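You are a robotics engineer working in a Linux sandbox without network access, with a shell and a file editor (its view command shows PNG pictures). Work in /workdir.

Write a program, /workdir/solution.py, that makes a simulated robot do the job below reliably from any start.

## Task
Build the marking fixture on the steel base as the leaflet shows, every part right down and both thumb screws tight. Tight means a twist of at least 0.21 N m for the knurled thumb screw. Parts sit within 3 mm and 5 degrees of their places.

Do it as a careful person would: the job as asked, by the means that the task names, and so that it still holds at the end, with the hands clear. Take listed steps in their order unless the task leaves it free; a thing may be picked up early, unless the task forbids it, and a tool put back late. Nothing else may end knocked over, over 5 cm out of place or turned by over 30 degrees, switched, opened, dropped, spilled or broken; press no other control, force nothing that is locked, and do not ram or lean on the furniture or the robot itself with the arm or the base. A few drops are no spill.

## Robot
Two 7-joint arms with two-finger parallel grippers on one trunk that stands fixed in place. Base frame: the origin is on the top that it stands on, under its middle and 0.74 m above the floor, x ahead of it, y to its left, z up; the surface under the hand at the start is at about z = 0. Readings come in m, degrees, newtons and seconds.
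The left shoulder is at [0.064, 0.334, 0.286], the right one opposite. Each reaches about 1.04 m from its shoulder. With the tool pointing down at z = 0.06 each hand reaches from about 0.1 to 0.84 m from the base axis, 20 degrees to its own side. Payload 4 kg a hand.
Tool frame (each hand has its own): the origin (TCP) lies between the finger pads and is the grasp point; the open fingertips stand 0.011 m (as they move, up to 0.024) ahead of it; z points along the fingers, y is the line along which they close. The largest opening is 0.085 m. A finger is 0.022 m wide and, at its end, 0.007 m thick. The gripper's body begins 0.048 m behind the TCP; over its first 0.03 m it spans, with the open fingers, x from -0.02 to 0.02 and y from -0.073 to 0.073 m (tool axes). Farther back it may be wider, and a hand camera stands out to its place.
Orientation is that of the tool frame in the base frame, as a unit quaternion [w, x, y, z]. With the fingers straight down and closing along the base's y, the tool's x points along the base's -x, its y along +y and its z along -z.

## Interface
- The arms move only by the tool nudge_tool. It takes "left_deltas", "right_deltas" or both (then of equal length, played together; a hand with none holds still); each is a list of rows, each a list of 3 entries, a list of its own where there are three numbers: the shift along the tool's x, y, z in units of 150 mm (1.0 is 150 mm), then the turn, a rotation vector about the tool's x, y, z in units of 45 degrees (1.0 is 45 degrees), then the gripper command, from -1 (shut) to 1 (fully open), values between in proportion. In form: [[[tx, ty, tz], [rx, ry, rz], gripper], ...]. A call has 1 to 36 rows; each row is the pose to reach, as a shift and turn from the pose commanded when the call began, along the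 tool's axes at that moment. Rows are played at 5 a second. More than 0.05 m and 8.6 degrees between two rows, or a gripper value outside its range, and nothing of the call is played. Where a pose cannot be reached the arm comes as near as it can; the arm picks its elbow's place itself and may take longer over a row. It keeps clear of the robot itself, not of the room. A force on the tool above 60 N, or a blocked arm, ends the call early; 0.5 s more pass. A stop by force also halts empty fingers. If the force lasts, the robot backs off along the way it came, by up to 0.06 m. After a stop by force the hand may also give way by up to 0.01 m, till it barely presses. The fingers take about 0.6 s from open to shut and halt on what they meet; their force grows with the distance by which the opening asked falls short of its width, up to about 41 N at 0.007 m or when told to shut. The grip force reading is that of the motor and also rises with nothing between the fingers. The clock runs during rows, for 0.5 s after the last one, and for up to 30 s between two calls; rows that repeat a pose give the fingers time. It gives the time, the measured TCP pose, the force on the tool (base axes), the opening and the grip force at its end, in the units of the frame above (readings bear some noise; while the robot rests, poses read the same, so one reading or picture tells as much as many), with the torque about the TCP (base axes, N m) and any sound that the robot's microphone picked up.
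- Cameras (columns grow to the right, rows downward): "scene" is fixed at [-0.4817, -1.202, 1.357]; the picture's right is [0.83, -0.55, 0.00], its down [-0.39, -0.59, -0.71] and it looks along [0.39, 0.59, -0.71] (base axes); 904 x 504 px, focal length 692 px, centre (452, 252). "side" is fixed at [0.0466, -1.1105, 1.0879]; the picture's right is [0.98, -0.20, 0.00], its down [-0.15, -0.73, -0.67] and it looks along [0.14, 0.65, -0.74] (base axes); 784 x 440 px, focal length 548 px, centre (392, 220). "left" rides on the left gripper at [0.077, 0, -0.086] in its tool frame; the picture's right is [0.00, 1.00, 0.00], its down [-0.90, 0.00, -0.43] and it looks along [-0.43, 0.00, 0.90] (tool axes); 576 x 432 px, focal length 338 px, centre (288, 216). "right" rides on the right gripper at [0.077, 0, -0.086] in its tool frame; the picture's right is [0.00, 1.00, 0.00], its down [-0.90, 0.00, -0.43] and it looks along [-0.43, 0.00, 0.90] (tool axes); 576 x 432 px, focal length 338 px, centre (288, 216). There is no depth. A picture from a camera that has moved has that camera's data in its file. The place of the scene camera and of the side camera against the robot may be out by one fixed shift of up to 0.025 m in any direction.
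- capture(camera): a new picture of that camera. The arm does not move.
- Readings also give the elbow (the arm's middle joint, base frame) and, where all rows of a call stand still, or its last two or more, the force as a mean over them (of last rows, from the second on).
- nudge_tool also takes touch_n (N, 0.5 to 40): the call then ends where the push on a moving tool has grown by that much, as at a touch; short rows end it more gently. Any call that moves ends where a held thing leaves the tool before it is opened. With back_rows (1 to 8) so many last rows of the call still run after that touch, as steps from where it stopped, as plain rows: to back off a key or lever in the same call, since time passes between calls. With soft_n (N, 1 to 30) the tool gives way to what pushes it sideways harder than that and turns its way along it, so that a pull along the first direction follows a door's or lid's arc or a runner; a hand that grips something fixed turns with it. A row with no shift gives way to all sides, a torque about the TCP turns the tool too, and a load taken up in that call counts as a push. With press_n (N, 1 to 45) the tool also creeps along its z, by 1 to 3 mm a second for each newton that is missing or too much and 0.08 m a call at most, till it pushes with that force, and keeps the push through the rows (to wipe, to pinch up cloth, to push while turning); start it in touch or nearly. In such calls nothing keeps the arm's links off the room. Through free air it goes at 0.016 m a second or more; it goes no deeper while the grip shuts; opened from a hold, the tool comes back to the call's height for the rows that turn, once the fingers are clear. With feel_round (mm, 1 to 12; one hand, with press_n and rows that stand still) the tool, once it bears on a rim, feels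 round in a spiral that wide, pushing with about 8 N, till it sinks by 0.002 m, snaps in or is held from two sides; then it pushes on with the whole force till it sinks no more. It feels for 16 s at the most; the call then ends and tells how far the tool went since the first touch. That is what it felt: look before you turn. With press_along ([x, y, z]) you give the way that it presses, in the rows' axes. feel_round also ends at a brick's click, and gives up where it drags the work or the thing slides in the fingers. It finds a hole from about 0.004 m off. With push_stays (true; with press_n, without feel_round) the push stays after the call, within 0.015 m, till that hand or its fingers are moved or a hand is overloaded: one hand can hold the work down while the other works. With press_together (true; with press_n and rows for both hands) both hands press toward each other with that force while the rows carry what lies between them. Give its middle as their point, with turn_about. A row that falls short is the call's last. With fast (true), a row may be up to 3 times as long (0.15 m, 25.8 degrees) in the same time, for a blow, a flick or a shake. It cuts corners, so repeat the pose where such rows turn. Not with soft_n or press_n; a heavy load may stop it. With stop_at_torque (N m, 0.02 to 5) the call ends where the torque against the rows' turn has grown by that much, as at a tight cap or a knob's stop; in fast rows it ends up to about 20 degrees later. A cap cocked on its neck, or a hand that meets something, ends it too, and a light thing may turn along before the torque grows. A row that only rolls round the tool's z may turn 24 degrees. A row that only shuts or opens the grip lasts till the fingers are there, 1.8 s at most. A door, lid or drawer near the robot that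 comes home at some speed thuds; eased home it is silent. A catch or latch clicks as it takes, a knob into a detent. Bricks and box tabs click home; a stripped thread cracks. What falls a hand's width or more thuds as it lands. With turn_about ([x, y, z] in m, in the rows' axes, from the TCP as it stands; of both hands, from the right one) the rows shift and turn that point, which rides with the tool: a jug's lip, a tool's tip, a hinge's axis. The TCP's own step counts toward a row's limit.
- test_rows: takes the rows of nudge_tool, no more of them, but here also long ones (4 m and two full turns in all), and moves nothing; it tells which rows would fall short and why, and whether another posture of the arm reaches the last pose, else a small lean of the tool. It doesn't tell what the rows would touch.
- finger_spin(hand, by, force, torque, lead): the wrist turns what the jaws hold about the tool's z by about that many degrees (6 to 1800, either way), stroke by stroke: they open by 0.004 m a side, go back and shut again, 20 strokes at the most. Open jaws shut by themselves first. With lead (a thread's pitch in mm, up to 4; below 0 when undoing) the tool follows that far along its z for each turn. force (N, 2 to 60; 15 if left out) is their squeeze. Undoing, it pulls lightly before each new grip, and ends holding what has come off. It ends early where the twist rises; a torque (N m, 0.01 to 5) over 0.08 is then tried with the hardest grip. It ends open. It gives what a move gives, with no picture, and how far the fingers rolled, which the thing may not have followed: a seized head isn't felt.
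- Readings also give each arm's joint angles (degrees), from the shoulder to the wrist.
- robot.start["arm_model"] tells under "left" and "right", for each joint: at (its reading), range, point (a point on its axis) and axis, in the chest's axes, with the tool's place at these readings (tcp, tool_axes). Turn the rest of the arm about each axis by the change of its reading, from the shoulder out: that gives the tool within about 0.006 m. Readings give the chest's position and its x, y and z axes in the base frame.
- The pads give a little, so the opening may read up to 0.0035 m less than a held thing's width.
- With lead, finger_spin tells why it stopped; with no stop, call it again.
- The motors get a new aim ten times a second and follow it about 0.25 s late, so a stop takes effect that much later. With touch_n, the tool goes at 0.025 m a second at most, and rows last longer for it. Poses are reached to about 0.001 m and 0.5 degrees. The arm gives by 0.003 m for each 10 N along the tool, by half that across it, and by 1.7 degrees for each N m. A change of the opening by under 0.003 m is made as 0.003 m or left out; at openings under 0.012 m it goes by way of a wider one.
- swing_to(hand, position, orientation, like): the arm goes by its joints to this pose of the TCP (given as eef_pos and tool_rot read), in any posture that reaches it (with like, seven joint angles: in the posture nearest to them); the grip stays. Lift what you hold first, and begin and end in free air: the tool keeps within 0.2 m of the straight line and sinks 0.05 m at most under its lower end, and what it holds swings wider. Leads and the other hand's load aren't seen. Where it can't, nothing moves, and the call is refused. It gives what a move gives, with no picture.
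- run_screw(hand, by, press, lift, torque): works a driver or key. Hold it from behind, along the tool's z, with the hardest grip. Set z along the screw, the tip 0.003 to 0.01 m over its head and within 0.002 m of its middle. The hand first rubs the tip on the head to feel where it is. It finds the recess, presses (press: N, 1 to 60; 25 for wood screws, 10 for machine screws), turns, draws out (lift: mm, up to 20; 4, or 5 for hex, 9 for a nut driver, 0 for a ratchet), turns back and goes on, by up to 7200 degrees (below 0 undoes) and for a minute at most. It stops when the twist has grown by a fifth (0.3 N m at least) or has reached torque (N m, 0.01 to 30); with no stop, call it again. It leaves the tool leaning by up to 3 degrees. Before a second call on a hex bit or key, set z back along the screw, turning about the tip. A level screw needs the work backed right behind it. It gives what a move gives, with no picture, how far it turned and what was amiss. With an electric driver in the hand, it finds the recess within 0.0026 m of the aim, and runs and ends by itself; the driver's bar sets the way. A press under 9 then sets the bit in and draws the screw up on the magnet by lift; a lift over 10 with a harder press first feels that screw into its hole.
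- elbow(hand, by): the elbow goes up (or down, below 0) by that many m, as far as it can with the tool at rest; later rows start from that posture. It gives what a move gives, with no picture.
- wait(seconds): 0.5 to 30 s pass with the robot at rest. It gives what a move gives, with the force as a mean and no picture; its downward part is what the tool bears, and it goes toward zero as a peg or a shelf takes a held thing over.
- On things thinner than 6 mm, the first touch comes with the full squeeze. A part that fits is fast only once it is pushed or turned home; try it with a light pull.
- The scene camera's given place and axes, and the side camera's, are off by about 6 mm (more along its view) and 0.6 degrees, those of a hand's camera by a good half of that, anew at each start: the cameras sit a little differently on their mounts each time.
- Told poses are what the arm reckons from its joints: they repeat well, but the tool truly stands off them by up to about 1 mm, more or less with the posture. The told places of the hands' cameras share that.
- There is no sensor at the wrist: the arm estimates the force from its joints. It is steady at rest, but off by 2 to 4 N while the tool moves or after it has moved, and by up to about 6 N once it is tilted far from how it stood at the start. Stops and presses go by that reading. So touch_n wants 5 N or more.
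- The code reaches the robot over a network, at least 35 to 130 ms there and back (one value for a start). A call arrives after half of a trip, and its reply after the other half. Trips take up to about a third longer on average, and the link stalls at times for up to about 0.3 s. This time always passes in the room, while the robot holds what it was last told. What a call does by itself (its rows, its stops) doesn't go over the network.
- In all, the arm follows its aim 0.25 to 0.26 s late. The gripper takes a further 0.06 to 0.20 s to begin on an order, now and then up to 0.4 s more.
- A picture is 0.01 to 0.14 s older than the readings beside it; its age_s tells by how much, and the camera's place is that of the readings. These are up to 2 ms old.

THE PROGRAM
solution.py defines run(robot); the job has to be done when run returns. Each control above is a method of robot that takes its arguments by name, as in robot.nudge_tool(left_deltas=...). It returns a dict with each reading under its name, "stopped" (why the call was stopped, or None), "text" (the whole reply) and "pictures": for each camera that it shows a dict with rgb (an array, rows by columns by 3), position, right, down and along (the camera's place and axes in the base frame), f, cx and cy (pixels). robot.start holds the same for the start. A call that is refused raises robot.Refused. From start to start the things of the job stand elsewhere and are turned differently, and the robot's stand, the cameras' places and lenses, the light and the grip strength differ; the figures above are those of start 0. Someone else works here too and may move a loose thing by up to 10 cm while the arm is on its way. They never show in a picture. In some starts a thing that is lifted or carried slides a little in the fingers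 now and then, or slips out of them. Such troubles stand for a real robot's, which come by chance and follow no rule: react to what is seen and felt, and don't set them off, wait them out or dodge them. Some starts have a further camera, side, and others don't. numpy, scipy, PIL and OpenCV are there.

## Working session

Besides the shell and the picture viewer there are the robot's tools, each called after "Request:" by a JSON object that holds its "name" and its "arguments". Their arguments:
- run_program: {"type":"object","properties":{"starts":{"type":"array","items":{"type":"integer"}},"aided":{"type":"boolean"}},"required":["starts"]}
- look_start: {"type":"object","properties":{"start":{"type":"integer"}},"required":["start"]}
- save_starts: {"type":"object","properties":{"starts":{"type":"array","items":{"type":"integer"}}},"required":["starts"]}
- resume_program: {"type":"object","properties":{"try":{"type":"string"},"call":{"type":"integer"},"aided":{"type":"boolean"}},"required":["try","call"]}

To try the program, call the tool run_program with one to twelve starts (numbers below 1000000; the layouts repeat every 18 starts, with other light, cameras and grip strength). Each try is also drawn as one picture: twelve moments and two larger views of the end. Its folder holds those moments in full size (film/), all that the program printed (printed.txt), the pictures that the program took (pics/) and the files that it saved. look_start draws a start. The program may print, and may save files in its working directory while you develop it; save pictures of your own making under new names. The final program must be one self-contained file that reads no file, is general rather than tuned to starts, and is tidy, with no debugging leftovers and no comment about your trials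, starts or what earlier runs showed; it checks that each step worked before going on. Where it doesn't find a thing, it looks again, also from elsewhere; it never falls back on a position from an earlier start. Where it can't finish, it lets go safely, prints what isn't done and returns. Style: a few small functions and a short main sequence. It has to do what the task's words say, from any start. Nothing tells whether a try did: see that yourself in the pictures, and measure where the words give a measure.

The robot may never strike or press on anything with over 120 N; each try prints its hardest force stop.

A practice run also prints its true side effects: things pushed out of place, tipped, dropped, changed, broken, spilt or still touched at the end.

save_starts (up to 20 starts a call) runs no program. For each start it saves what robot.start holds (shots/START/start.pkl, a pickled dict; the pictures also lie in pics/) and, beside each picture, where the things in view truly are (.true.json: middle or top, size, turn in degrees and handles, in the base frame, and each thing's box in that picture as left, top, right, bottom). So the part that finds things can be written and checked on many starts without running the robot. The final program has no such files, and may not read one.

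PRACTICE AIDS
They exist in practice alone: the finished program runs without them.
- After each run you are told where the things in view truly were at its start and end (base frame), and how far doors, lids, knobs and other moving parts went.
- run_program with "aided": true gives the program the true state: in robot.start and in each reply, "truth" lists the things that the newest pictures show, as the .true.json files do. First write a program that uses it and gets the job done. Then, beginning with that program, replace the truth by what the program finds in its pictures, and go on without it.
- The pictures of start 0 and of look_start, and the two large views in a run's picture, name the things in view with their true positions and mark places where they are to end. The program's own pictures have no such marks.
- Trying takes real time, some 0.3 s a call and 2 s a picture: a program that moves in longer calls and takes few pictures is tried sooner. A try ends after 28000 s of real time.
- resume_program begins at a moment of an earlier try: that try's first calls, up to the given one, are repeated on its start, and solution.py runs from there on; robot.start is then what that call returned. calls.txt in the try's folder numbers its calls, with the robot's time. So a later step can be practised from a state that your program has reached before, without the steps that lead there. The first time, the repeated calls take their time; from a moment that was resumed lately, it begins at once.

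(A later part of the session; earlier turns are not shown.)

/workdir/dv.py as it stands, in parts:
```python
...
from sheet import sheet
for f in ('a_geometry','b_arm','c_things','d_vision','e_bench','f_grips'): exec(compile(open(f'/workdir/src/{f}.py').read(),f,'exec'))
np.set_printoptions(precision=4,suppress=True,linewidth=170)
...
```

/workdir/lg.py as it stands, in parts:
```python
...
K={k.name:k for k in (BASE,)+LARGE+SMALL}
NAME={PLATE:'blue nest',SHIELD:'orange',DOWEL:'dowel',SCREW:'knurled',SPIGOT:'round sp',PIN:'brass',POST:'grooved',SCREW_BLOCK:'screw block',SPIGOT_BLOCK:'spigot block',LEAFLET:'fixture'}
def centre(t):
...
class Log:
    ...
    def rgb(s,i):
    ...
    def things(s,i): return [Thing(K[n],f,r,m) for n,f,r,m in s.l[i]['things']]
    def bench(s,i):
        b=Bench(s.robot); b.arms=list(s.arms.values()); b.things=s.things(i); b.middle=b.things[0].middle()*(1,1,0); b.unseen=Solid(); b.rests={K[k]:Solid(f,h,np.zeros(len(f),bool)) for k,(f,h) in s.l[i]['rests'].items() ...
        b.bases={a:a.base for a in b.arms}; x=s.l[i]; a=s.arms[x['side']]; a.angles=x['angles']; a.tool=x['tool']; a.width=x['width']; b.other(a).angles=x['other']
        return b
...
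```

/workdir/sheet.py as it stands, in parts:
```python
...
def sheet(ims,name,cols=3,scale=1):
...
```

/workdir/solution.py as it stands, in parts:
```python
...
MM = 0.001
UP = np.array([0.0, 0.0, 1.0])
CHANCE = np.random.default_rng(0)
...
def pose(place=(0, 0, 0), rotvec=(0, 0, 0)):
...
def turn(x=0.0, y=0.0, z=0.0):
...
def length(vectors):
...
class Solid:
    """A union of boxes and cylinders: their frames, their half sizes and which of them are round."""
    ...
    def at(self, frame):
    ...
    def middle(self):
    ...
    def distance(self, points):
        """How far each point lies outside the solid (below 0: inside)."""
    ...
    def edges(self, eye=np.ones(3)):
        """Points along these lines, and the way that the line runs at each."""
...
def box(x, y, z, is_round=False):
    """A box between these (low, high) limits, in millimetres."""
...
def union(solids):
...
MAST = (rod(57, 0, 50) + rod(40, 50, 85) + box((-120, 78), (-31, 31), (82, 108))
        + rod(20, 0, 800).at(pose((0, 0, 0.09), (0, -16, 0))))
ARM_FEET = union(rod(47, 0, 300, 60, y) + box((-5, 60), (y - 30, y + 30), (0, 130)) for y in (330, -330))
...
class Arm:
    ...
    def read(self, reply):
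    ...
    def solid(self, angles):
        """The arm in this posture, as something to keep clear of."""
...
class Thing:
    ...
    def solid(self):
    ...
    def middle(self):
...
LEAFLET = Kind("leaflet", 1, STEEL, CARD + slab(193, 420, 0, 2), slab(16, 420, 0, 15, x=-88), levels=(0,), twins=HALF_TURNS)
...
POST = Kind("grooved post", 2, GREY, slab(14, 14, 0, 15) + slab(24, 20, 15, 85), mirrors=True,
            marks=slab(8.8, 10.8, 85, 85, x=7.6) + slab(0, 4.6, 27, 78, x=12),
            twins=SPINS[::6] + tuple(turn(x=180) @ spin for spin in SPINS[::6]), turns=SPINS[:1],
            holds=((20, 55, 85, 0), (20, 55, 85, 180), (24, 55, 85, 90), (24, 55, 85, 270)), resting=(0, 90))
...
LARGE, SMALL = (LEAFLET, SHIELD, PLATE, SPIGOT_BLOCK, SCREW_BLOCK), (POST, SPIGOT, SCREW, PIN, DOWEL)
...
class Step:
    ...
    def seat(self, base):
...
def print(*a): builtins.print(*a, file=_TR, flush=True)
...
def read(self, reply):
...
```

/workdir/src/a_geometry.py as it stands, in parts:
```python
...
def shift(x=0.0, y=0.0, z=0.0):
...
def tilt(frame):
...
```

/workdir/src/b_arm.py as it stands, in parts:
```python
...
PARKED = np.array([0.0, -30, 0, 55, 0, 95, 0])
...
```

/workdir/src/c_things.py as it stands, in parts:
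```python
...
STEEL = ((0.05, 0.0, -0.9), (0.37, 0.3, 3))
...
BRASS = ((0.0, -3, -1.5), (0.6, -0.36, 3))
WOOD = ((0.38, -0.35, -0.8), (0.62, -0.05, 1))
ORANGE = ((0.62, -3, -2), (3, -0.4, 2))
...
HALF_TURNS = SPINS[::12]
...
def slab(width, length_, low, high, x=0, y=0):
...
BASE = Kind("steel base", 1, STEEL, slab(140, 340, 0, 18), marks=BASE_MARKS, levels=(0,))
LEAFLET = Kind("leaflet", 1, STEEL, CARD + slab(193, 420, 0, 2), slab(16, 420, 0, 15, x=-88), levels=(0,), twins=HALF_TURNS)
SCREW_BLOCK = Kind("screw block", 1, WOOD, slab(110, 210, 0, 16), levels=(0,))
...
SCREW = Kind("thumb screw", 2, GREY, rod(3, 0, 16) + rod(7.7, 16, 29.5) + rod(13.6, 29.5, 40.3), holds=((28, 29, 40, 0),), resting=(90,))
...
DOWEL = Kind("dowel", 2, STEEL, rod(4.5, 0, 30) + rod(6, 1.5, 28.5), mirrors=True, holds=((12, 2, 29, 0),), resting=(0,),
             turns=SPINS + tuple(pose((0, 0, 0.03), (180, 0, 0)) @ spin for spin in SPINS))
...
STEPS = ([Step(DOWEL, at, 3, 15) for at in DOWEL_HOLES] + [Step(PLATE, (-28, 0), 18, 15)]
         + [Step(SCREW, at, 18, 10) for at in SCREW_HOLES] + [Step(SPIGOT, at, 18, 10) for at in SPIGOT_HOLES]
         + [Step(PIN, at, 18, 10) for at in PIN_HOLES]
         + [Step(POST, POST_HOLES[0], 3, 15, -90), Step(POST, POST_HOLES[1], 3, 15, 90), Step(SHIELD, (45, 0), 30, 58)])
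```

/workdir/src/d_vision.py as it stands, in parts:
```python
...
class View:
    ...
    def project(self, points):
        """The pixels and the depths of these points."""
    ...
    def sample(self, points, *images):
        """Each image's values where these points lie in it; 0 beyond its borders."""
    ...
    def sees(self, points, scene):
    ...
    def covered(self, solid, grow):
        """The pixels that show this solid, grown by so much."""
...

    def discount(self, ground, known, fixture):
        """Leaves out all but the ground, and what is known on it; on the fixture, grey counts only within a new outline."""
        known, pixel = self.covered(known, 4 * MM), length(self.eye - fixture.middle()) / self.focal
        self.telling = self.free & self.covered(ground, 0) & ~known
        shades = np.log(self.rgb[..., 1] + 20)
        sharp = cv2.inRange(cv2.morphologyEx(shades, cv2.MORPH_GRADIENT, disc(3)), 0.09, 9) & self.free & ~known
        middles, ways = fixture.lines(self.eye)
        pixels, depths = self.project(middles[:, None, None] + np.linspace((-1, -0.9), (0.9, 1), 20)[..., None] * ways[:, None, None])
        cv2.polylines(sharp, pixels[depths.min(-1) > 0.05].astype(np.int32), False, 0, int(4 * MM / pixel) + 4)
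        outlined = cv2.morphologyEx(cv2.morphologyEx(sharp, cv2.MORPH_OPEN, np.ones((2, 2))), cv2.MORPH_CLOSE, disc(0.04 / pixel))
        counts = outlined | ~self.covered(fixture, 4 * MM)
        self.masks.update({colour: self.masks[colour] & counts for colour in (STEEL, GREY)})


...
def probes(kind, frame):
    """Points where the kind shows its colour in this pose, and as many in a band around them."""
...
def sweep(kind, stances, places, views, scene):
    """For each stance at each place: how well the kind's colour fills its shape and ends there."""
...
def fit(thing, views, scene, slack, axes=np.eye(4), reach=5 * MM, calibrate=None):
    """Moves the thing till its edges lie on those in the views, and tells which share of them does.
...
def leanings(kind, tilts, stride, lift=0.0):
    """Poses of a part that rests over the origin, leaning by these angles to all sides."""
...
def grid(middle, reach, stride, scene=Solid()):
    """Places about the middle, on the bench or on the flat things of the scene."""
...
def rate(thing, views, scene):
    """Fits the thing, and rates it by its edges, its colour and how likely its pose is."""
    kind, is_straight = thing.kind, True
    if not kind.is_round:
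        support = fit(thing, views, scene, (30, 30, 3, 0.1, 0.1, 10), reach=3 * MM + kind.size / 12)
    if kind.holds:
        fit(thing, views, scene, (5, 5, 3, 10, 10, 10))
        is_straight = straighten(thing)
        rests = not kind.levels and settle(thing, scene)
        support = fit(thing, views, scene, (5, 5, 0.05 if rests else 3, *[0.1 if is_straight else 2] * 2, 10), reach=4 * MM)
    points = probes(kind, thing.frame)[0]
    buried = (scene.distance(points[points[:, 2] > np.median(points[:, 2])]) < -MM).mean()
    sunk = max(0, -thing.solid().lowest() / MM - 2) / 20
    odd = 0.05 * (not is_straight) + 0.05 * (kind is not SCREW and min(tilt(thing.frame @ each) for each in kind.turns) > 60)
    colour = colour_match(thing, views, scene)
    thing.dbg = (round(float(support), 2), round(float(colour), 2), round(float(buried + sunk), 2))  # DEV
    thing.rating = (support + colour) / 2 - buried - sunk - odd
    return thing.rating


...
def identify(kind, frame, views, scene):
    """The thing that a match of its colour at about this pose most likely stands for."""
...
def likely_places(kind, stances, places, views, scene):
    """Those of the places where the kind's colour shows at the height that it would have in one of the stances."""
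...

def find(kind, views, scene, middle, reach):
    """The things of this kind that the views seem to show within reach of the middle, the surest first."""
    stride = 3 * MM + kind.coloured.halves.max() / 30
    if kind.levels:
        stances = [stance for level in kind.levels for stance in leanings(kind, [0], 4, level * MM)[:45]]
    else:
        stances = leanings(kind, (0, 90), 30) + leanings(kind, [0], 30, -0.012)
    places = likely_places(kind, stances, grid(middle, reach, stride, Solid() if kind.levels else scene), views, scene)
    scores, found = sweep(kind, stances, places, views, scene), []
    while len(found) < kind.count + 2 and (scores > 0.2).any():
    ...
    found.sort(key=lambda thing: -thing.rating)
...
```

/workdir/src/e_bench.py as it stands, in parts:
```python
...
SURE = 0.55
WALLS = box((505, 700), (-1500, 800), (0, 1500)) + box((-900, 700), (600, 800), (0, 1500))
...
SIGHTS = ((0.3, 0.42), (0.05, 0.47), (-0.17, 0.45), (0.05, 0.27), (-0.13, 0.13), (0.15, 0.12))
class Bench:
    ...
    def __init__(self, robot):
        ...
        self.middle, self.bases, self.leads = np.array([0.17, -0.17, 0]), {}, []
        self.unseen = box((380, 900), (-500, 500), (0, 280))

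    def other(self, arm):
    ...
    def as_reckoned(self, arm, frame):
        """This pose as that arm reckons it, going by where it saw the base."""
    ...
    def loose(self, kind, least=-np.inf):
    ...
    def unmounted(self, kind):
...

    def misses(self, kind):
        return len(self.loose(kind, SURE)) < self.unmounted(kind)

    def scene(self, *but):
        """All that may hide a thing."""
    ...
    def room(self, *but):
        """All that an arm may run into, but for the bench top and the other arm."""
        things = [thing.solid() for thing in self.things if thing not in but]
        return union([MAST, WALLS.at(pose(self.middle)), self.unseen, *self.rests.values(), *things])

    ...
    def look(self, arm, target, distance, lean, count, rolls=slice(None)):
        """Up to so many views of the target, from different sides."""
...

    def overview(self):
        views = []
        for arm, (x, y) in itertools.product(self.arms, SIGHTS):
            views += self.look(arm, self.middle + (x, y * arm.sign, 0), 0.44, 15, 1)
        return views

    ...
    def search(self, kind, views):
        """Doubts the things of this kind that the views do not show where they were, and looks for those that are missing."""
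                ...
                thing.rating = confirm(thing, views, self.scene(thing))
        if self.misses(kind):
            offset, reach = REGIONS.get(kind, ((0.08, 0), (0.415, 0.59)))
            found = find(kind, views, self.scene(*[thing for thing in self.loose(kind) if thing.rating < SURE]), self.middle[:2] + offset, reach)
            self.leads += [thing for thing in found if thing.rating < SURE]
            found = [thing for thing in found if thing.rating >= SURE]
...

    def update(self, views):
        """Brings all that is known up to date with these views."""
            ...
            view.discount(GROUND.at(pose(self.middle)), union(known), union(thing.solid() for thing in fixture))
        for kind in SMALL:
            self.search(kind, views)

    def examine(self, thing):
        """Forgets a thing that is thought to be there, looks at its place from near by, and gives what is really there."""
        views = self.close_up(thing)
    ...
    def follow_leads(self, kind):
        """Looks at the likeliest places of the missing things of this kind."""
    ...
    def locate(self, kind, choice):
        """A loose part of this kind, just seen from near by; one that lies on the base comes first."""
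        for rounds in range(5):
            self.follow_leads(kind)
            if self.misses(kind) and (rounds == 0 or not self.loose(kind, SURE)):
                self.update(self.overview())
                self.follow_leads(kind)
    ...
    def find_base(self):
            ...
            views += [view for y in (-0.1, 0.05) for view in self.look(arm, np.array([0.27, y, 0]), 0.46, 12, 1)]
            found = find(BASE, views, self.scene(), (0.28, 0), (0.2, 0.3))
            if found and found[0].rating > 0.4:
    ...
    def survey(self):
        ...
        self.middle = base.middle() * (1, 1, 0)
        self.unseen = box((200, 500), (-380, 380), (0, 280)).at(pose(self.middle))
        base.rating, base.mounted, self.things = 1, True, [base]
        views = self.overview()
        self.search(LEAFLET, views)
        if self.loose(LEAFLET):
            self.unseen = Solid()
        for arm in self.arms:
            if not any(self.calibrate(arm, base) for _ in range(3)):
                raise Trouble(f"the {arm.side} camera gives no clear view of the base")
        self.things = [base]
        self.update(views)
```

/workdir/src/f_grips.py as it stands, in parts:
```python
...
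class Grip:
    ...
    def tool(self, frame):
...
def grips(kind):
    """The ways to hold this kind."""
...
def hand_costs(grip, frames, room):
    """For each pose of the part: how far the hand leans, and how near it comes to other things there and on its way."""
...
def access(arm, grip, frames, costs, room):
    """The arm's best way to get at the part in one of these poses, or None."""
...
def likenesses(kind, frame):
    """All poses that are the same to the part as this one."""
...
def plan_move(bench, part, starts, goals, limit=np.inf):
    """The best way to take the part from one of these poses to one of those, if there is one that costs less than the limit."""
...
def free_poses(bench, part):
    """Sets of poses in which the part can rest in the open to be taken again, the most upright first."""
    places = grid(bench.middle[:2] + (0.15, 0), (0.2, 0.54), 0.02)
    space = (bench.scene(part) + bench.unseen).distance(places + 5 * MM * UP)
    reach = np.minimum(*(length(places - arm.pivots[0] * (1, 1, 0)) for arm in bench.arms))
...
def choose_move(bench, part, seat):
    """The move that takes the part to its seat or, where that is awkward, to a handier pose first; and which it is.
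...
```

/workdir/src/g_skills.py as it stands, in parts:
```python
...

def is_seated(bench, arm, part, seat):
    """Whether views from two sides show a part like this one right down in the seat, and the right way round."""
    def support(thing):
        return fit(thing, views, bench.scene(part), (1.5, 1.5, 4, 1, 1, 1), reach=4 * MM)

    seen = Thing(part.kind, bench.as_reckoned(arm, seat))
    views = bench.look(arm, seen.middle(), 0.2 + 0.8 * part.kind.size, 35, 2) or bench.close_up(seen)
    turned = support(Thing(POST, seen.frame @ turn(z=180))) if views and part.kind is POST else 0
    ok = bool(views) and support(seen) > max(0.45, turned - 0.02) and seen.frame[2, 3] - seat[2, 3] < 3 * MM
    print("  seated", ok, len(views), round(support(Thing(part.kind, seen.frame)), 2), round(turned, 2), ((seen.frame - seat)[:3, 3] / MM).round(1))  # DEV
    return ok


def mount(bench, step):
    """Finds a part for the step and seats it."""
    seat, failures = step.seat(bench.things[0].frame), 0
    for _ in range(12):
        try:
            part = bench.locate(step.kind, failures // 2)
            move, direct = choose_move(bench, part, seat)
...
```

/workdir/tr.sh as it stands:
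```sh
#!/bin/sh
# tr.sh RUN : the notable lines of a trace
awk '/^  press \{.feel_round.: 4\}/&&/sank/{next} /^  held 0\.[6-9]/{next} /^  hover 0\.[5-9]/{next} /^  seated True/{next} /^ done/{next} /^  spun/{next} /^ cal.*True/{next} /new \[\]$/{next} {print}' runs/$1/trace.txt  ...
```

View /workdir/v/t.png

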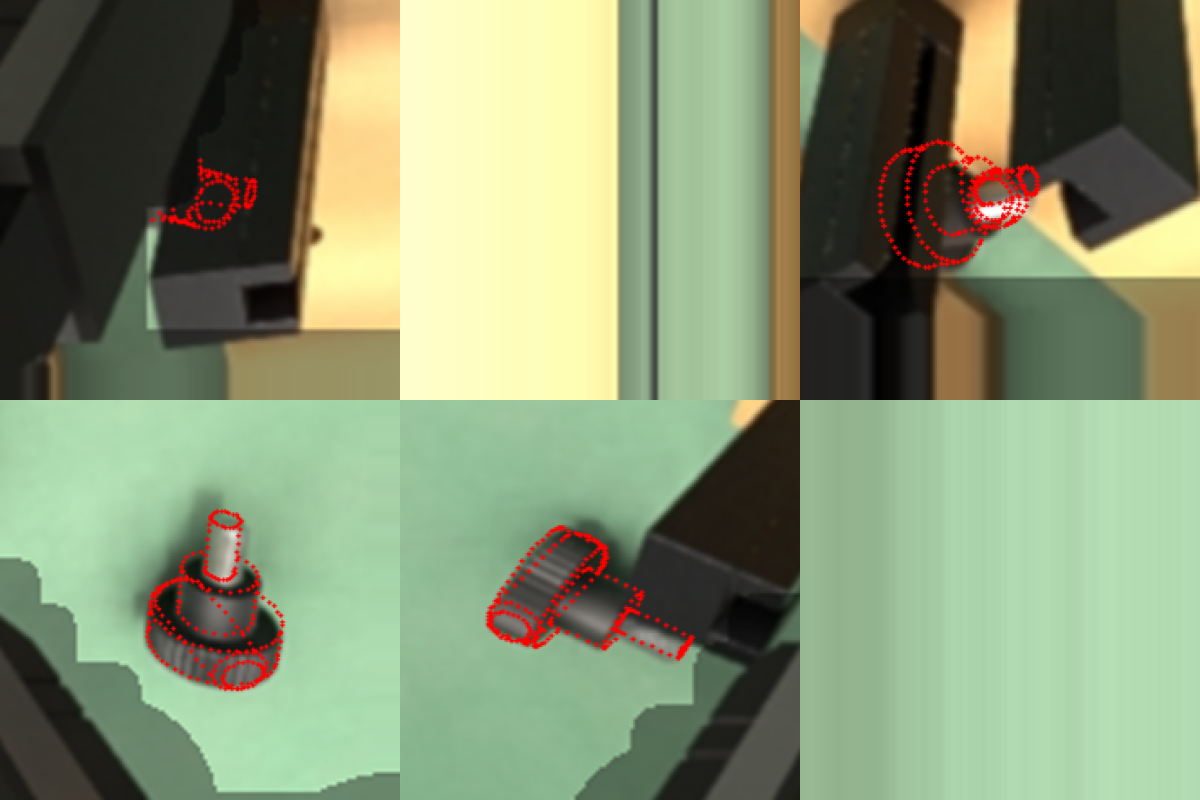

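```bash
cd /workdir && cp -r src old/src_022 && python - <<'E'
import re
def sub(f,a,b):
    s=open(f).read(); assert s.count(a)==1,(f,a,s.count(a)); open(f,'w').write(s.replace(a,b))
d,e,f,g='src/d_vision.py','src/e_bench.py','src/f_grips.py','src/g_skills.py'
sub(d,'''    points = probes(kind, thing.frame)[0]
    buried = (scene.distance(points[points[:, 2] > np.median(points[:, 2])]) < -MM).mean()
''','''    core = (thing.solid().edges()[0] + thing.middle()) / 2
    buried = (scene.distance(core[core[:, 2] > thing.middle()[2]]) < -MM).mean()
''')
sub(d,'''    def discount(self, ground, known, fixture):''','''    def ignore(self, solid):
        self.telling = self.telling & ~self.covered(solid, 3 * MM)

    def discount(self, ground, known, fixture):''')
sub(e,'''        self.unseen = box((380, 900), (-500, 500), (0, 280))
''','''        self.leaflet_zone = box((380, 900), (-500, 500), (0, 280))
''')
sub(e,'''        return union([MAST, WALLS.at(pose(self.middle)), self.unseen, *self.rests.values(), *things])''',
'''        unseen = Solid() if self.loose(LEAFLET) else self.leaflet_zone
        return union([MAST, WALLS.at(pose(self.middle)), unseen, *self.rests.values(), *things])''')
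sub(e,'''    def overview(self):
        views = []
        for arm, (x, y) in itertools.product(self.arms, SIGHTS):
            views += self.look(arm, self.middle + (x, y * arm.sign, 0), 0.44, 15, 1)
        return views''','''    def overview(self, stray=0.0):
        """Views of the whole bench; with stray, from nearer by and aimed up to so far off the usual sights."""
        views = []
        for arm, sight in itertools.product(self.arms, SIGHTS):
            x, y = sight + CHANCE.uniform(-stray, stray, 2)
            views += self.look(arm, self.middle + (x, y * arm.sign, 0), 0.44 - stray, 15 + 100 * stray, 1)
        return views''')
sub(e,'''        if self.misses(kind):
            offset, reach''','''        if views and self.misses(kind):
            offset, reach''')
sub(e,'''        for kind in SMALL:
            self.search(kind, views)
''','''        for kind in SMALL:
            self.search(kind, views)
            for view in views:
                view.ignore(union(thing.solid() for thing in self.loose(kind, SURE)))
''')
sub(e,'''        for rounds in range(5):
            self.follow_leads(kind)
            if self.misses(kind) and (rounds == 0 or not self.loose(kind, SURE)):
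                self.update(self.overview())''','''        for rounds in range(8):
            self.follow_leads(kind)
            if self.misses(kind) and (rounds == 0 or not self.loose(kind, SURE)):
                self.update(self.overview(min(0.03 * rounds, 0.1)))''')
sub(e,'''        self.unseen = box((200, 500), (-380, 380), (0, 280)).at(pose(self.middle))
''','''        self.leaflet_zone = box((200, 500), (-380, 380), (0, 280)).at(pose(self.middle))
''')
sub(e,'''        if self.loose(LEAFLET):
            self.unseen = Solid()
''','')
sub(e,'''        self.things = [base]
        self.update(views)''','''        self.things, self.leads = [base], []
        self.update(views)
        for kind in LARGE:
            self.follow_leads(kind)''')
sub(f,'''    space = (bench.scene(part) + bench.unseen).distance(places + 5 * MM * UP)''','''    space = (bench.room(part) + ARM_FEET).distance(places + 5 * MM * UP)''')
s=open(g).read(); i=s.index('def is_seated'); j=s.index('def mount')
s=s[:i]+'''def is_seated(bench, arm, part, seat):
    """Whether views from several sides show a part like this one right down in the seat, and the right way round."""
    def support(thing):
        return fit(thing, views, bench.scene(part), (1.5, 1.5, 4, 1, 1, 1), reach=4 * MM)

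    views = []
    for lean in (35, 28, 20):
        seen = Thing(part.kind, bench.as_reckoned(arm, seat))
        views += bench.look(arm, seen.middle(), 0.24 + 0.8 * part.kind.size, lean, 2)
        if len(views) > 1:
            turned = support(Thing(POST, seen.frame @ turn(z=180))) if part.kind is POST else 0
            print("  seated", len(views), round(support(s := Thing(part.kind, seen.frame)), 2), round(turned, 2), ((s.frame - seat)[:3, 3] / MM).round(1))  # DEV
            if support(seen) > max(0.45, turned - 0.02) and seen.frame[2, 3] - seat[2, 3] < 2.5 * MM:
                return True
    print("  NOT SEATED")  # DEV
    return False


'''+s[j:]
open(g,'w').write(s)
E
sed -i 's/b.unseen=Solid(); //; s/; b.unseen=Solid()//' lg.py mkr.py t_*.py; grep -n unseen *.py src/*.py | grep -v solution.py
cat > t_over.py <<'E'
"""re-runs the first overview of logged runs against the truth"""
from lg import *
for run in sys.argv[1:]:
    L=Log(run); g=[i for i,x in enumerate(L.l) if 'overview' in x['tag'] and 'survey' in x['tag']]
    j=max(i for i,x in enumerate(L.l) if 'calibrate' in x['tag'])+1
    b=L.bench(j); b.things=b.things[:1]; b.rests={}; t0=time.time(); b.update([L.view(i) for i in g])
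    truth={}
    for i in g:
        for x in L.l[i]['truth'] or []:
            if 'centre' in x: truth[x['name'],tuple(np.round(x['centre'],2))]=x
    s=f'{run} {time.time()-t0:.0f}s'; used=[]
    for k in LARGE[1:]+SMALL:
        for x in [x for x in truth.values() if x['name'].startswith(NAME[k]) and 'stand' not in x['name']]:
            c=[t for t in b.things if t.kind is k and length(centre(t)-x['centre'])<0.012]; l=sorted([t for t in b.leads if t.kind is k],key=lambda t:-t.rating)
            used+=c
            if not c:
                r=[(n,round(t.rating,2)) for n,t in enumerate(l) if length(centre(t)-x['centre'])<0.02]; s+=f"\n   {'lead' if r else 'MISS'} {x['name']} {x['centre']} t{x.get('tilt')} {r}"
    for t in b.things[1:]:
        if t not in used and t.kind is not LEAFLET: s+=f"\n   PHANTOM {t.kind.name} {centre(t).round(3)} {t.rating:.2f}"
    print(s,'\n   leaflet',[round(t.rating,2) for t in b.loose(LEAFLET)],'min',round(min(t.rating for t in b.things),2),'leads',[(t.kind.name[-5:],round(t.rating,2)) for t in b.leads if b.misses(t.kind)],flush=True)
E
export OMP_NUM_THREADS=1; (python t_over.py 022_start19 022_start21 022_start22 022_start24 022_start26 022_start27 > v/o1.txt 2>&1 &  python t_over.py 022_start28 022_start29 022_start30 022_start31 022_start34 022_start35 > v/o2.txt 2>&1; wait); cat v/o1.txt v/o2.txt
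```

```text
src/e_bench.py:44:        unseen = Solid() if self.loose(LEAFLET) else self.leaflet_zone
src/e_bench.py:45:        return union([MAST, WALLS.at(pose(self.middle)), unseen, *self.rests.values(), *things])
022_start19 32s
   MISS dowel pin [0.371, 0.003, 0.015] t0 [] 
   leaflet [np.float64(0.86)] min 0.68 leads [('dowel', np.float64(0.47)), ('dowel', np.float64(0.31))]
022_start21 31s 
   leaflet [np.float64(0.85)] min 0.69 leads []
022_start22 29s 
   leaflet [np.float64(0.87)] min 0.71 leads []
022_start24 30s
   MISS screw block [0.377, -0.41, 0.008] t0 [] 
   leaflet [np.float64(0.74)] min 0.6 leads []
022_start26 30s 
   leaflet [np.float64(0.78)] min 0.61 leads []
022_start27 33s 
   leaflet [np.float64(0.86)] min 0.75 leads []
022_start28 34s 
   leaflet [np.float64(0.87)] min 0.62 leads []
022_start29 30s 
   leaflet [np.float64(0.73)] min 0.63 leads []
022_start30 31s 
   leaflet [np.float64(0.83)] min 0.6 leads []
022_start31 30s
   lead brass stop pin [0.34, 0.402, 0.019] t0 [(0, np.float64(0.52))] 
   leaflet [np.float64(0.88)] min 0.6 leads [('s pin', np.float64(0.52))]
022_start34 29s 
   leaflet [np.float64(0.82)] min 0.68 leads []
022_start35 30s
   lead round spigot [0.18, 0.305, 0.011] t0 [(0, np.float64(0.52))]
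   lead brass stop pin [0.3, 0.514, 0.019] t0 [(0, np.float64(0.52))] 
   leaflet [np.float64(0.85)] min 0.55 leads [('pigot', np.float64(0.52)), ('s pin', np.float64(0.52))]
```

```bash
cd /workdir && cat > t_x.py <<'E'
from lg import *
def over(run):
    L=Log(run); g=[i for i,x in enumerate(L.l) if 'overview' in x['tag'] and 'survey' in x['tag']]
    j=max(i for i,x in enumerate(L.l) if 'calibrate' in x['tag'])+1
    b=L.bench(j); return L,b,[L.view(i) for i in g]
def masked(v,col,p,r,size=300):
    u,d=v.project(np.array(p)[None]); k=int(v.focal*r/d[0]); c=tuple(map(float,u[0]))
    im=(v.rgb*(0.5+0.5*v.telling[...,None]/255)).astype('u1'); m=np.dstack([v.masks[col]&v.telling,v.masks[col]&v.telling,~v.telling//2])
    return [cv2.resize(cv2.getRectSubPix(x,(2*k,2*k),c),(size,size),interpolation=cv2.INTER_NEAREST) for x in (im,m)]
E
export OMP_NUM_THREADS=1; python - <<'E'
from t_x import *
ims=[]
L,b,views=over('022_start24'); p=np.array([0.377,-0.41,0.016])
vs=[v for v in views if v.sees(p[None],Solid())[0]]
for v in vs[:3]:
    ims+=masked(v,WOOD,p,0.14,250)
    q=v.sample(np.array([[0.33,-0.40,0.016],[0.30,-0.44,0.016]]),v.rgb)[0]; t=np.log(q+4); print(q.round(), (np.c_[t[:,0]-t[:,1],t[:,2]-t[:,1],t[:,1]]-v.arm.bench_tint).round(2))
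L,b,views=over('022_start19'); b.things=[t for t in b.things if t.kind is not DOWEL]; b.update(views); p=np.array([0.371,0.003,0.015])
vs=[v for v in views if v.sees(p[None]+0.012*UP,Solid())[0]]
for v in vs[:6]: ims+=masked(v,STEEL,p,0.05,250)
sheet(ims,'t',6)
th=Thing(DOWEL,shift(0.371,0.003,0)); sc=b.scene()
print(sweep(DOWEL,leanings(DOWEL,[0],30),np.array([[0.371,0.003,0],[0.373,0.003,0],[0.375,0.003,0]]),views,sc))
print([ (centre(t),t.rating,t.dbg) for t in [identify(DOWEL,th.frame,views,sc)]])
E
```

```text
[[255. 236. 153.]
 [133.  98.  56.]] [[ 0.3  -0.21  0.18]
 [ 0.53 -0.3  -0.69]]
[[255. 247. 162.]
 [156. 117.  75.]] [[ 0.26 -0.19  0.22]
 [ 0.51 -0.21 -0.51]]
[[255. 255. 169.]
 [110.  75.  39.]] [[ 0.23 -0.18  0.25]
 [ 0.6  -0.37 -0.94]]
[[0.4445 0.3892 0.2367]]
[(array([0.3708, 0.0028, 0.015 ]), np.float64(0.6499209476125775), (0.77, 0.53, 0.0))]
```

View /workdir/v/t.png

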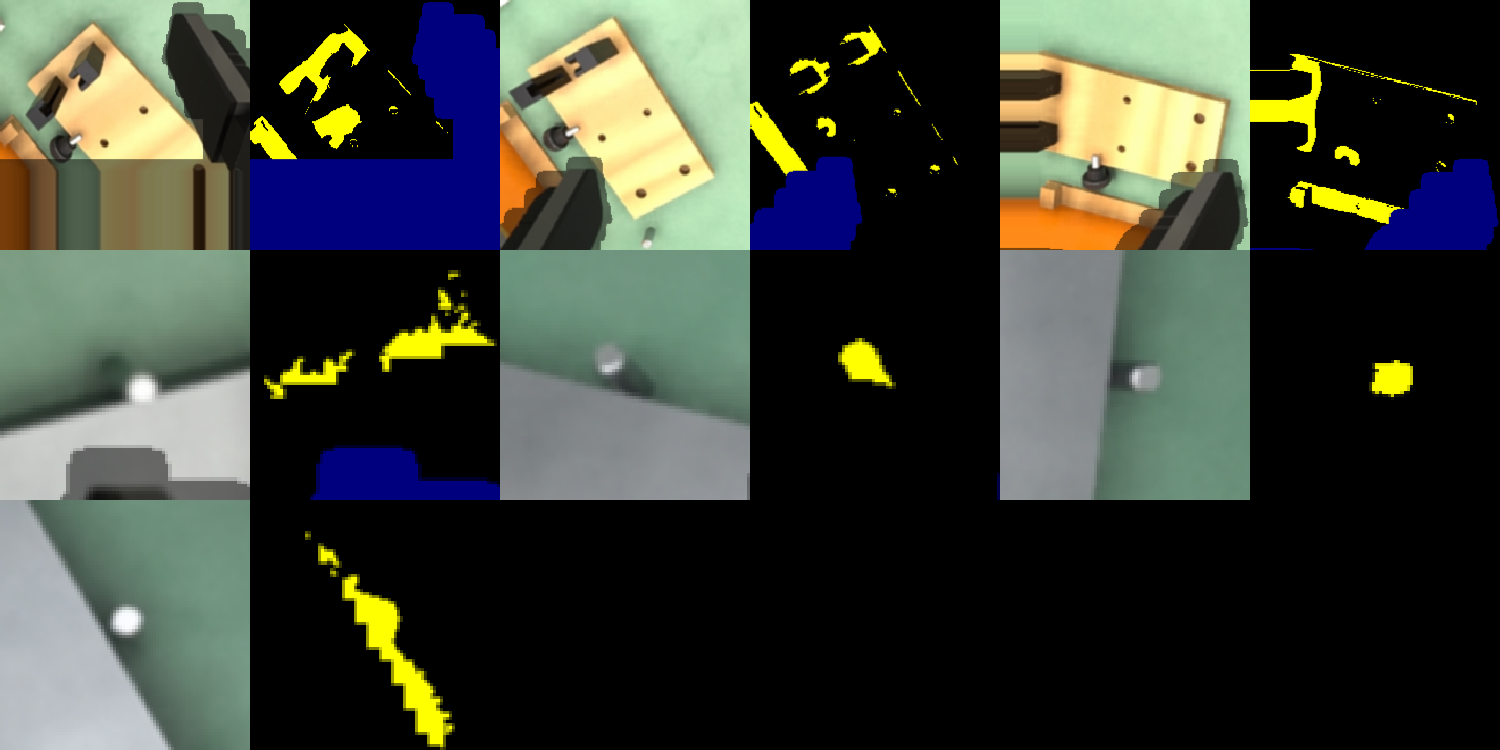

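```bash
cd /workdir && cat > ed.py <<'E'
A,B,C,D,E_,F,G,Y=('/workdir/src/'+n+'.py' for n in('a_geometry','b_arm','c_things','d_vision','e_bench','f_grips','g_skills','y_log'))
def sub(f,a,b):
    s=open(f).read(); assert s.count(a)==1,(f,a,s.count(a)); open(f,'w').write(s.replace(a,b))
def between(f,a,b,new):
    s=open(f).read(); i=s.index(a); j=s.index(b,i) if b else len(s); open(f,'w').write(s[:i]+new+s[j:])
E
python - <<'E'
from ed import *
sub(C,'WOOD = ((0.38, -0.35, -0.8), (0.62, -0.05, 1))','WOOD = ((0.18, -0.38, -0.8), (0.62, -0.04, 1))')
between(D,'def find(',None,'''def distinct(things):
    """The likely ones of these things, the surest first, without those that lie in a surer one."""
    kept = []
    for thing in sorted(things, key=lambda thing: -thing.rating):
        if thing.rating > 0.3 and union(other.solid() for other in kept).distance(probes(thing.kind, thing.frame)[0]).min() > 0:
            kept.append(thing)
    return kept


def find(kind, wanted, views, scene, middle, reach):
    """The things of this kind that the views seem to show within reach of the middle, the surest first."""
    stride = 3 * MM + kind.coloured.halves.max() / 30
    if kind.levels:
        stances = [stance for level in kind.levels for stance in leanings(kind, [0], 4, level * MM)[:45]]
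    else:
        stances = leanings(kind, (0, 90), 30) + leanings(kind, [0], 30, -0.012)
    places = likely_places(kind, stances, grid(middle, reach, stride, Solid() if kind.levels else scene), views, scene)
    scores, found = sweep(kind, stances, places, views, scene), []
    for _ in range(wanted + (2 if kind.levels else 7)):
        if (scores > 0.2).any() and sum(thing.rating > 0.7 for thing in found) < wanted:
            stance, place = np.unravel_index(scores.argmax(), scores.shape)
            found = distinct(found + [identify(kind, pose(places[place]) @ stances[stance], views, scene)])
            scores[:, length((places - places[place])[:, :2]) < 5 * stride] = 0
    return found
''')
sub(E_,'''    def misses(self, kind):
        return len(self.loose(kind, SURE)) < self.unmounted(kind)
''','''    def missing(self, kind):
        return self.unmounted(kind) - len(self.loose(kind, SURE))
''')
s=open(E_).read().replace('self.misses(','self.missing('); open(E_,'w').write(s)
sub(E_,'''            found = find(kind, views, self.scene(*[thing for thing in self.loose(kind) if thing.rating < SURE]), self.middle[:2] + offset, reach)
''','''            scene = self.scene(*[thing for thing in self.loose(kind) if thing.rating < SURE])
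            found = find(kind, self.missing(kind), views, scene, self.middle[:2] + offset, reach)
''')
sub(E_,'find(BASE, views,','find(BASE, 1, views,')
E
sed -i 's/b.misses/b.missing/' t_over.py; grep -n "misses" src/*.py
export OMP_NUM_THREADS=1; (python t_over.py 022_start19 022_start21 022_start22 022_start24 022_start26 022_start27 > v/o1.txt 2>&1 &  python t_over.py 022_start28 022_start29 022_start30 022_start31 022_start34 022_start35 > v/o2.txt 2>&1; wait); cat v/o1.txt v/o2.txt | sed 's/np.float64//g'
```

```text
022_start19 32s 
   leaflet [(0.86)] min 0.65 leads []
022_start21 27s 
   leaflet [(0.84)] min 0.7 leads []
022_start22 24s 
   leaflet [(0.87)] min 0.72 leads []
022_start24 39s 
   leaflet [(0.73)] min 0.61 leads []
022_start26 34s 
   leaflet [(0.78)] min 0.61 leads []
022_start27 23s 
   leaflet [(0.86)] min 0.75 leads []
022_start28 27s 
   leaflet [(0.87)] min 0.62 leads []
022_start29 30s 
   leaflet [(0.71)] min 0.63 leads []
022_start30 39s 
   leaflet [(0.83)] min 0.6 leads []
022_start31 41s
   lead brass stop pin [0.34, 0.402, 0.019] t0 [(0, (0.52))] 
   leaflet [(0.82)] min 0.6 leads [('s pin', (0.52))]
022_start34 34s 
   leaflet [(0.82)] min 0.68 leads []
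022_start35 39s
   lead round spigot [0.18, 0.305, 0.011] t0 [(0, (0.52))]
   lead brass stop pin [0.3, 0.514, 0.019] t0 [(0, (0.52))]
   MISS dowel pin [0.125, -0.181, 0.015] t0 []
   PHANTOM dowel [ 0.699 -0.106  0.017] 0.57 
   leaflet [(0.85)] min 0.55 leads [('pigot', (0.52)), ('pigot', (0.42)), ('s pin', (0.52))]
```

```bash
cd /workdir && for s in 28 30 34 27; do echo "== $s"; ./tr.sh 022_start$s 200 | tail -22; done
```

```text
== 28
thumb screw: there is no room to take the thumb screw
 update [t1035 v81] 3 new [spigot [517  81  13] t0 h2 r0.67, screw [ 491 -115   20] t180 h176 r0.68] doubt [spigot [525  66  28] t0 h3 r0.52]
 part screw [ 491 -115   20] t180 h176 r0.68 err [-0.6 -1.1  0.2] true t180 y117.0
thumb screw: there is no room to take the thumb screw
 update [t1060 v84] 3 new [screw [ 492 -115   20] t180 h-177 r0.69]
 part screw [ 492 -115   20] t180 h-177 r0.69 err [-0.1 -0.6  0.2] true t180 y117.0
thumb screw: there is no room to take the thumb screw
 update [t1090 v87] 3 new [spigot [518  77  17] t0 h-3 r0.66, screw [ 491 -114   20] t180 h175 r0.70] doubt [spigot [525  66  28] t0 h3 r0.48]
 part screw [ 491 -114   20] t180 h175 r0.70 err [-0.9 -0.5  0.2] true t180 y117.0
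thumb screw: there is no room to take the thumb screw
 update [t1120 v90] 3 new [spigot [514  74  18] t0 h0 r0.72, screw [ 492 -115   20] t180 h175 r0.68] doubt [spigot [525  66  28] t0 h3 r0.17]
 part screw [ 492 -115   20] t180 h175 r0.68 err [-0.5 -0.8  0.2] true t180 y117.0
thumb screw: there is no room to take the thumb screw
 update [t1148 v93] 3 new [spigot [517  84  11] t0 h5 r0.76, screw [ 492 -114   20] t180 h178 r0.67] doubt [spigot [514  74  18] t0 h0 r0.47]
 part screw [ 492 -114   20] t180 h178 r0.67 err [ 0.1 -0.2  0.2] true t180 y117.0
thumb screw: there is no room to take the thumb screw
 update [t1178 v96] 3 new [spigot [517  79  23] t180 h177 r0.59, screw [ 491 -115   20] t180 h173 r0.68] doubt [spigot [525  66  28] t0 h3 r0.43]
 part screw [ 491 -115   20] t180 h173 r0.68 err [-0.9 -0.6  0.2] true t180 y117.0
thumb screw: there is no room to take the thumb screw
FAILED the thumb screw could not be seated
Not finished: the thumb screw could not be seated
END [t1193 v96]
== 30
grooved post: there is no room to take the grooved post
 update [t2837 v197] 3 new [post [384  30  10] t90 h-6 r0.70]
 part post [384  30  10] t90 h-6 r0.70 err [ 1.1 -0.9 -0. ] true t90 y-6.0
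grooved post: there is no room to take the grooved post
 update [t2872 v200] 3 new [post [384  30  10] t90 h175 r0.75]
 part post [384  30  10] t90 h175 r0.75 err [ 1.1 -0.6 -0. ] true t90 y-6.0
grooved post: there is no room to take the grooved post
 update [t2903 v203] 3 new [post [384  30  10] t90 h-5 r0.60]
 part post [384  30  10] t90 h-5 r0.60 err [ 1.2 -0.9 -0. ] true t90 y-6.0
grooved post: there is no room to take the grooved post
 update [t2933 v206] 3 new [post [384  30  10] t90 h174 r0.58]
 part post [384  30  10] t90 h174 r0.58 err [ 0.9 -0.8 -0. ] true t90 y-6.0
grooved post: there is no room to take the grooved post
 update [t2970 v209] 3 new [post [384  30  10] t90 h-6 r0.72]
 part post [384  30  10] t90 h-6 r0.72 err [ 0.9 -0.7 -0. ] true t90 y-6.0
grooved post: there is no room to take the grooved post
 update [t3006 v212] 3 new [post [384  30  10] t90 h-5 r0.69]
 part post [384  30  10] t90 h-5 r0.69 err [ 1.1 -0.6 -0. ] true t90 y-6.0
grooved post: there is no room to take the grooved post
FAILED the grooved post could not be seated
Not finished: the grooved post could not be seated
END [t3021 v212]
== 34
thumb screw: there is no room to take the thumb screw
 update [t1222 v83] 1 new [screw [ 511 -400   14] t90 h-91 r0.70]
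 part screw [ 511 -400   14] t90 h-91 r0.70 err [-0.4  0.3 -0.4] true t90 y-180.0
thumb screw: there is no room to take the thumb screw
 update [t1245 v84] 1 new [screw [ 511 -400   14] t90 h90 r0.72]
 part screw [ 511 -400   14] t90 h90 r0.72 err [-0.   0.3 -0.4] true t90 y-180.0
thumb screw: there is no room to take the thumb screw
 update [t1268 v85] 1 new [screw [ 511 -400   14] t90 h89 r0.64]
 part screw [ 511 -400   14] t90 h89 r0.64 err [-0.1  0.1 -0.4] true t90 y-180.0
thumb screw: there is no room to take the thumb screw
 update [t1289 v86] 1 new [screw [ 511 -400   14] t90 h91 r0.65]
 part screw [ 511 -400   14] t90 h91 r0.65 err [ 0.   0.1 -0.4] true t90 y-180.0
thumb screw: there is no room to take the thumb screw
 update [t1309 v87] 1 new [screw [ 511 -400   14] t90 h-90 r0.68]
 part screw [ 511 -400   14] t90 h-90 r0.68 err [ 0.3  0.5 -0.4] true t90 y-180.0
thumb screw: there is no room to take the thumb screw
 update [t1329 v88] 1 new [screw [ 511 -400   14] t90 h89 r0.64]
 part screw [ 511 -400   14] t90 h89 r0.64 err [ 0.4  0.2 -0.4] true t90 y-180.0
thumb screw: there is no room to take the thumb screw
FAILED the thumb screw could not be seated
Not finished: the thumb screw could not be seated
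END [t1335 v88]
== 27
 update [t530 v50] 3 new [dowel [ 257 -184   33] t0 h0 r0.57]
 lead dowel [ 273 -242   15] t32 h-39 r0.39
 lead dowel [ 305 -464   21] t0 h0 r0.44
 lead dowel [ 306 -242   15] t0 h-0 r0.35
 lead dowel [ 355 -398   38] t30 h40 r0.31
 lead dowel [ 313 -507   20] t15 h-1 r0.41
 lead dowel [ 352 -409   45] t37 h-45 r0.46
 lead dowel [ 262 -179   33] t0 h0 r0.55
 lead dowel [253 442  27] t34 h-120 r0.39
 lead dowel [317 262  15] t144 h23 r0.48
 lead dowel [172 264  27] t90 h52 r0.39
 lead dowel [245 420  36] t42 h-118 r0.39
 lead dowel [496 439  20] t120 h-133 r0.45
 lead dowel [273 418  37] t180 h180 r0.45
 lead dowel [527 435  21] t43 h3 r0.42
 lead dowel [ 106 -409   15] t0 h0 r0.38
 lead dowel [198 290  15] t32 h41 r0.37
 lead dowel [  78 -204   15] t0 h0 r0.37
 update [t1175 v127] 3 new [dowel [ 245 -161   22] t0 h-0 r0.73]
FAILED no dowel is to be seen
Not finished: no dowel is to be seen
END [t1218 v130]
```

```bash
cd /workdir && python - <<'E'
from ed import *
sub(C,'''slab(16, 420, 0, 15, x=-88), levels=(0,), twins=HALF_TURNS)''','''slab(16, 420, 0, 15, x=-88), levels=(0,), twins=HALF_TURNS,
               rest=slab(160, 410, 0, 40, x=15))''')
E
cat > t_mv.py <<'E'
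"""t_mv.py RUN VIEW KIND : plans the move for the logged state"""
from lg import *
exec(open('src/g_skills.py').read())
for spec in sys.argv[1:]:
    run,i,name=spec.split(':'); L=Log(run); b=L.bench(int(i)); kind=[k for k in K.values() if name in k.name and k.holds][0]
    step=[s for s in STEPS if s.kind is kind][sum(t.mounted for t in b.things if t.kind is kind)]
    for part in b.loose(kind):
        t0=time.time()
        try:
            m,d=choose_move(b,part,step.seat(b.things[0].frame)); g=m.grip
            print(spec,centre(part).round(3),round(tilt(part.frame)),'direct' if d else 'ASIDE', f"C{m.cost:.2f} {m.arm.side} g{g.cost:.2f} c{m.pick.cost:.2f}/{m.place.cost:.2f} lean{180 - tilt(g.tool(m.pick.frame)):.0f}/{180 - tilt(g.tool(m.place.frame)):.0f} {time.time()-t0:.0f}s")
        except Trouble as e: print(spec,centre(part).round(3),round(tilt(part.frame)),e,f'{time.time()-t0:.0f}s')
E
export OMP_NUM_THREADS=1; python t_mv.py 022_start28:95:screw 022_start30:211:post 022_start34:87:screw; grep -n "grooved" runs/022_start30/trace.txt | head -5; grep -n -A30 "STEP grooved post" runs/022_start30/trace.txt | cut -c1-170 | head -60
```

```text
022_start28:95:screw [ 0.492 -0.114  0.02 ] 180 there is no room to take the thumb screw 1s
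022_start30:211:post [0.384 0.03  0.01 ] 90 there is no room to take the grooved post 4s
022_start34:87:screw [ 0.511 -0.4    0.014] 90 ASIDE C0.76 right g0.73 c0.00/0.02 lean0/0 1s
174:STEP grooved post (45, 120) [t2345 v154 cpu211]
181:grooved post: stopped (right hand): the held thing left the tool; the commanded pose is now the measured one
188:grooved post: there is no room to take the grooved post
191:grooved post: there is no room to take the grooved post
200:STEP grooved post (45, -120) [t2608 v176 cpu243]
174:STEP grooved post (45, 120) [t2345 v154 cpu211]
175- update [t2371 v157 cpu215] 3 new ['post [ 358 -453   47] t0 h96 r0.83']
176- part post [ 358 -453   47] t0 h96 r0.83 err [-0.9  0.8  1.2] true t0 y96.0
177- move [t2371 v157 cpu216] direct C0.36 right g0.27 c0.02/0.07 lean0/0
178-  hover 0.82 [-0.3 -0.1 -0.2]
179-   STOP travel stopped (right hand): the held thing left the tool; the commanded pose is now the measured one
180-   SOUND ['heard: thud']
181-grooved post: stopped (right hand): the held thing left the tool; the commanded pose is now the measured one
182-  LOST at [ 0.388 -0.007  0.115] from [ 0.358 -0.453  0.005] 0.0
183-  seated False 2 0.18 0.18 [0.4 1.3 0.8]
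184- lead post [389  -7  42] t0 h0 r0.00
185- update [t2442 v163 cpu222] 3 new ['post [384  30  10] t90 h-6 r0.66']
186- update [t2474 v166 cpu228] 3 new ['post [384  30  10] t90 h-6 r0.70']
187- part post [384  30  10] t90 h-6 r0.70 err [ 0.9 -0.8 -0. ] true t90 y-6.0
188-grooved post: there is no room to take the grooved post
189- update [t2504 v169 cpu237] 3 new ['post [384  30  10] t90 h174 r0.62']
190- part post [384  30  10] t90 h174 r0.62 err [ 0.8 -0.8 -0. ] true t90 y-6.0
191-grooved post: there is no room to take the grooved post
192- update [t2536 v172 cpu242] 3 new ['post [ 351 -394   47] t0 h-85 r0.81']
193- part post [ 351 -394   47] t0 h-85 r0.81 err [-0.8  0.1  1.1] true t0 y-84.0
194- move [t2536 v172 cpu242] direct C0.38 right g0.27 c0.04/0.07 lean0/0
195-  hover 0.81 [ 0.4 -0.2 -0.2]
196-  held 0.74 [-0.3 -0.  -2.6] [0.  1.8 0. ]
197-  press {'feel_round': 4} [ 0.6 -1.1 -2.4] [ -2.  -12.5  11.4] 
198-  seated True 2 0.83 0.66 [-0.1 -0.4  0.2]
199- done err [-1.   0.1 -0.1] true t0 y-90.0
200:STEP grooved post (45, -120) [t2608 v176 cpu243]
201- update [t2637 v179 cpu248] 3 new ['post [384  30  10] t90 h174 r0.71']
202- part post [384  30  10] t90 h174 r0.71 err [ 0.8 -0.8 -0. ] true t90 y-6.0
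203-grooved post: there is no room to take the grooved post
204- update [t2671 v182 cpu258] 3 new ['post [384  30  10] t90 h174 r0.65']
205- part post [384  30  10] t90 h174 r0.65 err [ 1.1 -0.8 -0. ] true t90 y-6.0
206-grooved post: there is no room to take the grooved post
207- update [t2701 v185 cpu267] 3 new ['post [384  30  10] t90 h174 r0.67']
208- part post [384  30  10] t90 h174 r0.67 err [ 1.1 -0.8 -0. ] true t90 y-6.0
209-grooved post: there is no room to take the grooved post
210- update [t2736 v188 cpu278] 3 new ['post [384  30  10] t90 h-6 r0.76']
211- part post [384  30  10] t90 h-6 r0.76 err [ 1.  -0.9 -0. ] true t90 y-6.0
212-grooved post: there is no room to take the grooved post
213- update [t2767 v191 cpu286] 3 new ['post [384  30  10] t90 h174 r0.63']
214- part post [384  30  10] t90 h174 r0.63 err [ 1.  -0.8 -0. ] true t90 y-6.0
215-grooved post: there is no room to take the grooved post
216- update [t2798 v194 cpu294] 3 new ['post [384  30  10] t90 h-6 r0.74']
217- part post [384  30  10] t90 h-6 r0.74 err [ 1.2 -0.7 -0. ] true t90 y-6.0
218-grooved post: there is no room to take the grooved post
219- update [t2837 v197 cpu303] 3 new ['post [384  30  10] t90 h-6 r0.70']
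220- part post [384  30  10] t90 h-6 r0.70 err [ 1.1 -0.9 -0. ] true t90 y-6.0
221-grooved post: there is no room to take the grooved post
222- update [t2872 v200 cpu312] 3 new ['post [384  30  10] t90 h175 r0.75']
223- part post [384  30  10] t90 h175 r0.75 err [ 1.1 -0.6 -0. ] true t90 y-6.0
224-grooved post: there is no room to take the grooved post
225- update [t2903 v203 cpu318] 3 new ['post [384  30  10] t90 h-5 r0.60']
226- part post [384  30  10] t90 h-5 r0.60 err [ 1.2 -0.9 -0. ] true t90 y-6.0
227-grooved post: there is no room to take the grooved post
228- update [t2933 v206 cpu328] 3 new ['post [384  30  10] t90 h174 r0.58']
229- part post [384  30  10] t90 h174 r0.58 err [ 0.9 -0.8 -0. ] true t90 y-6.0
230-grooved post: there is no room to take the grooved post
```

```bash
cd /workdir && export OMP_NUM_THREADS=1; python - <<'E'
from lg import *
ims=[]
for run,i,kind in (('022_start28',95,SCREW),('022_start30',211,POST)):
    L=Log(run); b=L.bench(i); 
    ims+=[L.rgb(j) for j in (i-2,i-1,i)]
    step=[s for s in STEPS if s.kind is kind][sum(t.mounted for t in b.things if t.kind is kind)]; seat=step.seat(b.things[0].frame)
    print(run,'base',b.middle,[(centre(t).round(3),t.rating) for t in b.loose(LEAFLET)], len(b.loose(kind)))
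    part=b.loose(kind)[0]; goal=seat
    for poses in free_poses(b,part):
        on=plan_move(b,part,poses,[goal]); print('  poses at',poses[0][:3,3].round(3),'tilt',round(tilt(poses[0])),'onward',on.cost)
        if on.arm: goal=on.pick.frame
        print('     aside',plan_move(b,part,[part.frame],[goal]).cost,plan_move(b,part,[part.frame],poses).cost)
    room=b.room(part); fr=likenesses(kind,part.frame); n=0
    for g in grips(kind):
        c=hand_costs(g,fr,room+ARM_FEET)
        if np.isfinite(c).any():
            n+=1
            if n%8==0: print('    grip',round(g.cost,2),round(c.min(),2),[ (a:=access(arm,g,fr,c,room+b.other(arm).solid(PARKED))) and round(a.cost,2) for arm in b.arms],round(180-tilt(g.tool(fr[c.argmin()]))))
    print('  fits',n,'of',len(grips(kind)))
sheet(ims,'t',3,0.8)
E
```

```text
022_start28 base [ 0.292  -0.0559  0.    ] [(array([ 0.683, -0.071,  0.135]), np.float64(0.7733870663743387))] 1
  poses at [ 0.492 -0.396  0.014] tilt 90 onward 1.6695895725536258
     aside inf inf
  poses at [ 0.522 -0.396  0.04 ] tilt 180 onward inf
     aside inf 1.2632478736664978
    grip 2.14 0.34 [np.float64(0.46), np.float64(0.36)] 30
    grip 0.98 0.23 [np.float64(0.35), np.float64(0.23)] 0
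  fits 16 of 889
022_start30 base [ 0.2914 -0.0551  0.    ] [(array([ 0.633, -0.102,  0.134]), np.float64(0.8433038211259686))] 1
  poses at [ 0.521 -0.435  0.   ] tilt 0 onward 0.3303627137204514
     aside inf inf
  poses at [ 0.475 -0.435  0.012] tilt 90 onward 1.5445772718720872
     aside inf inf
  poses at [ 0.526 -0.389  0.01 ] tilt 90 onward inf
     aside inf inf
  fits 0 of 4492
```

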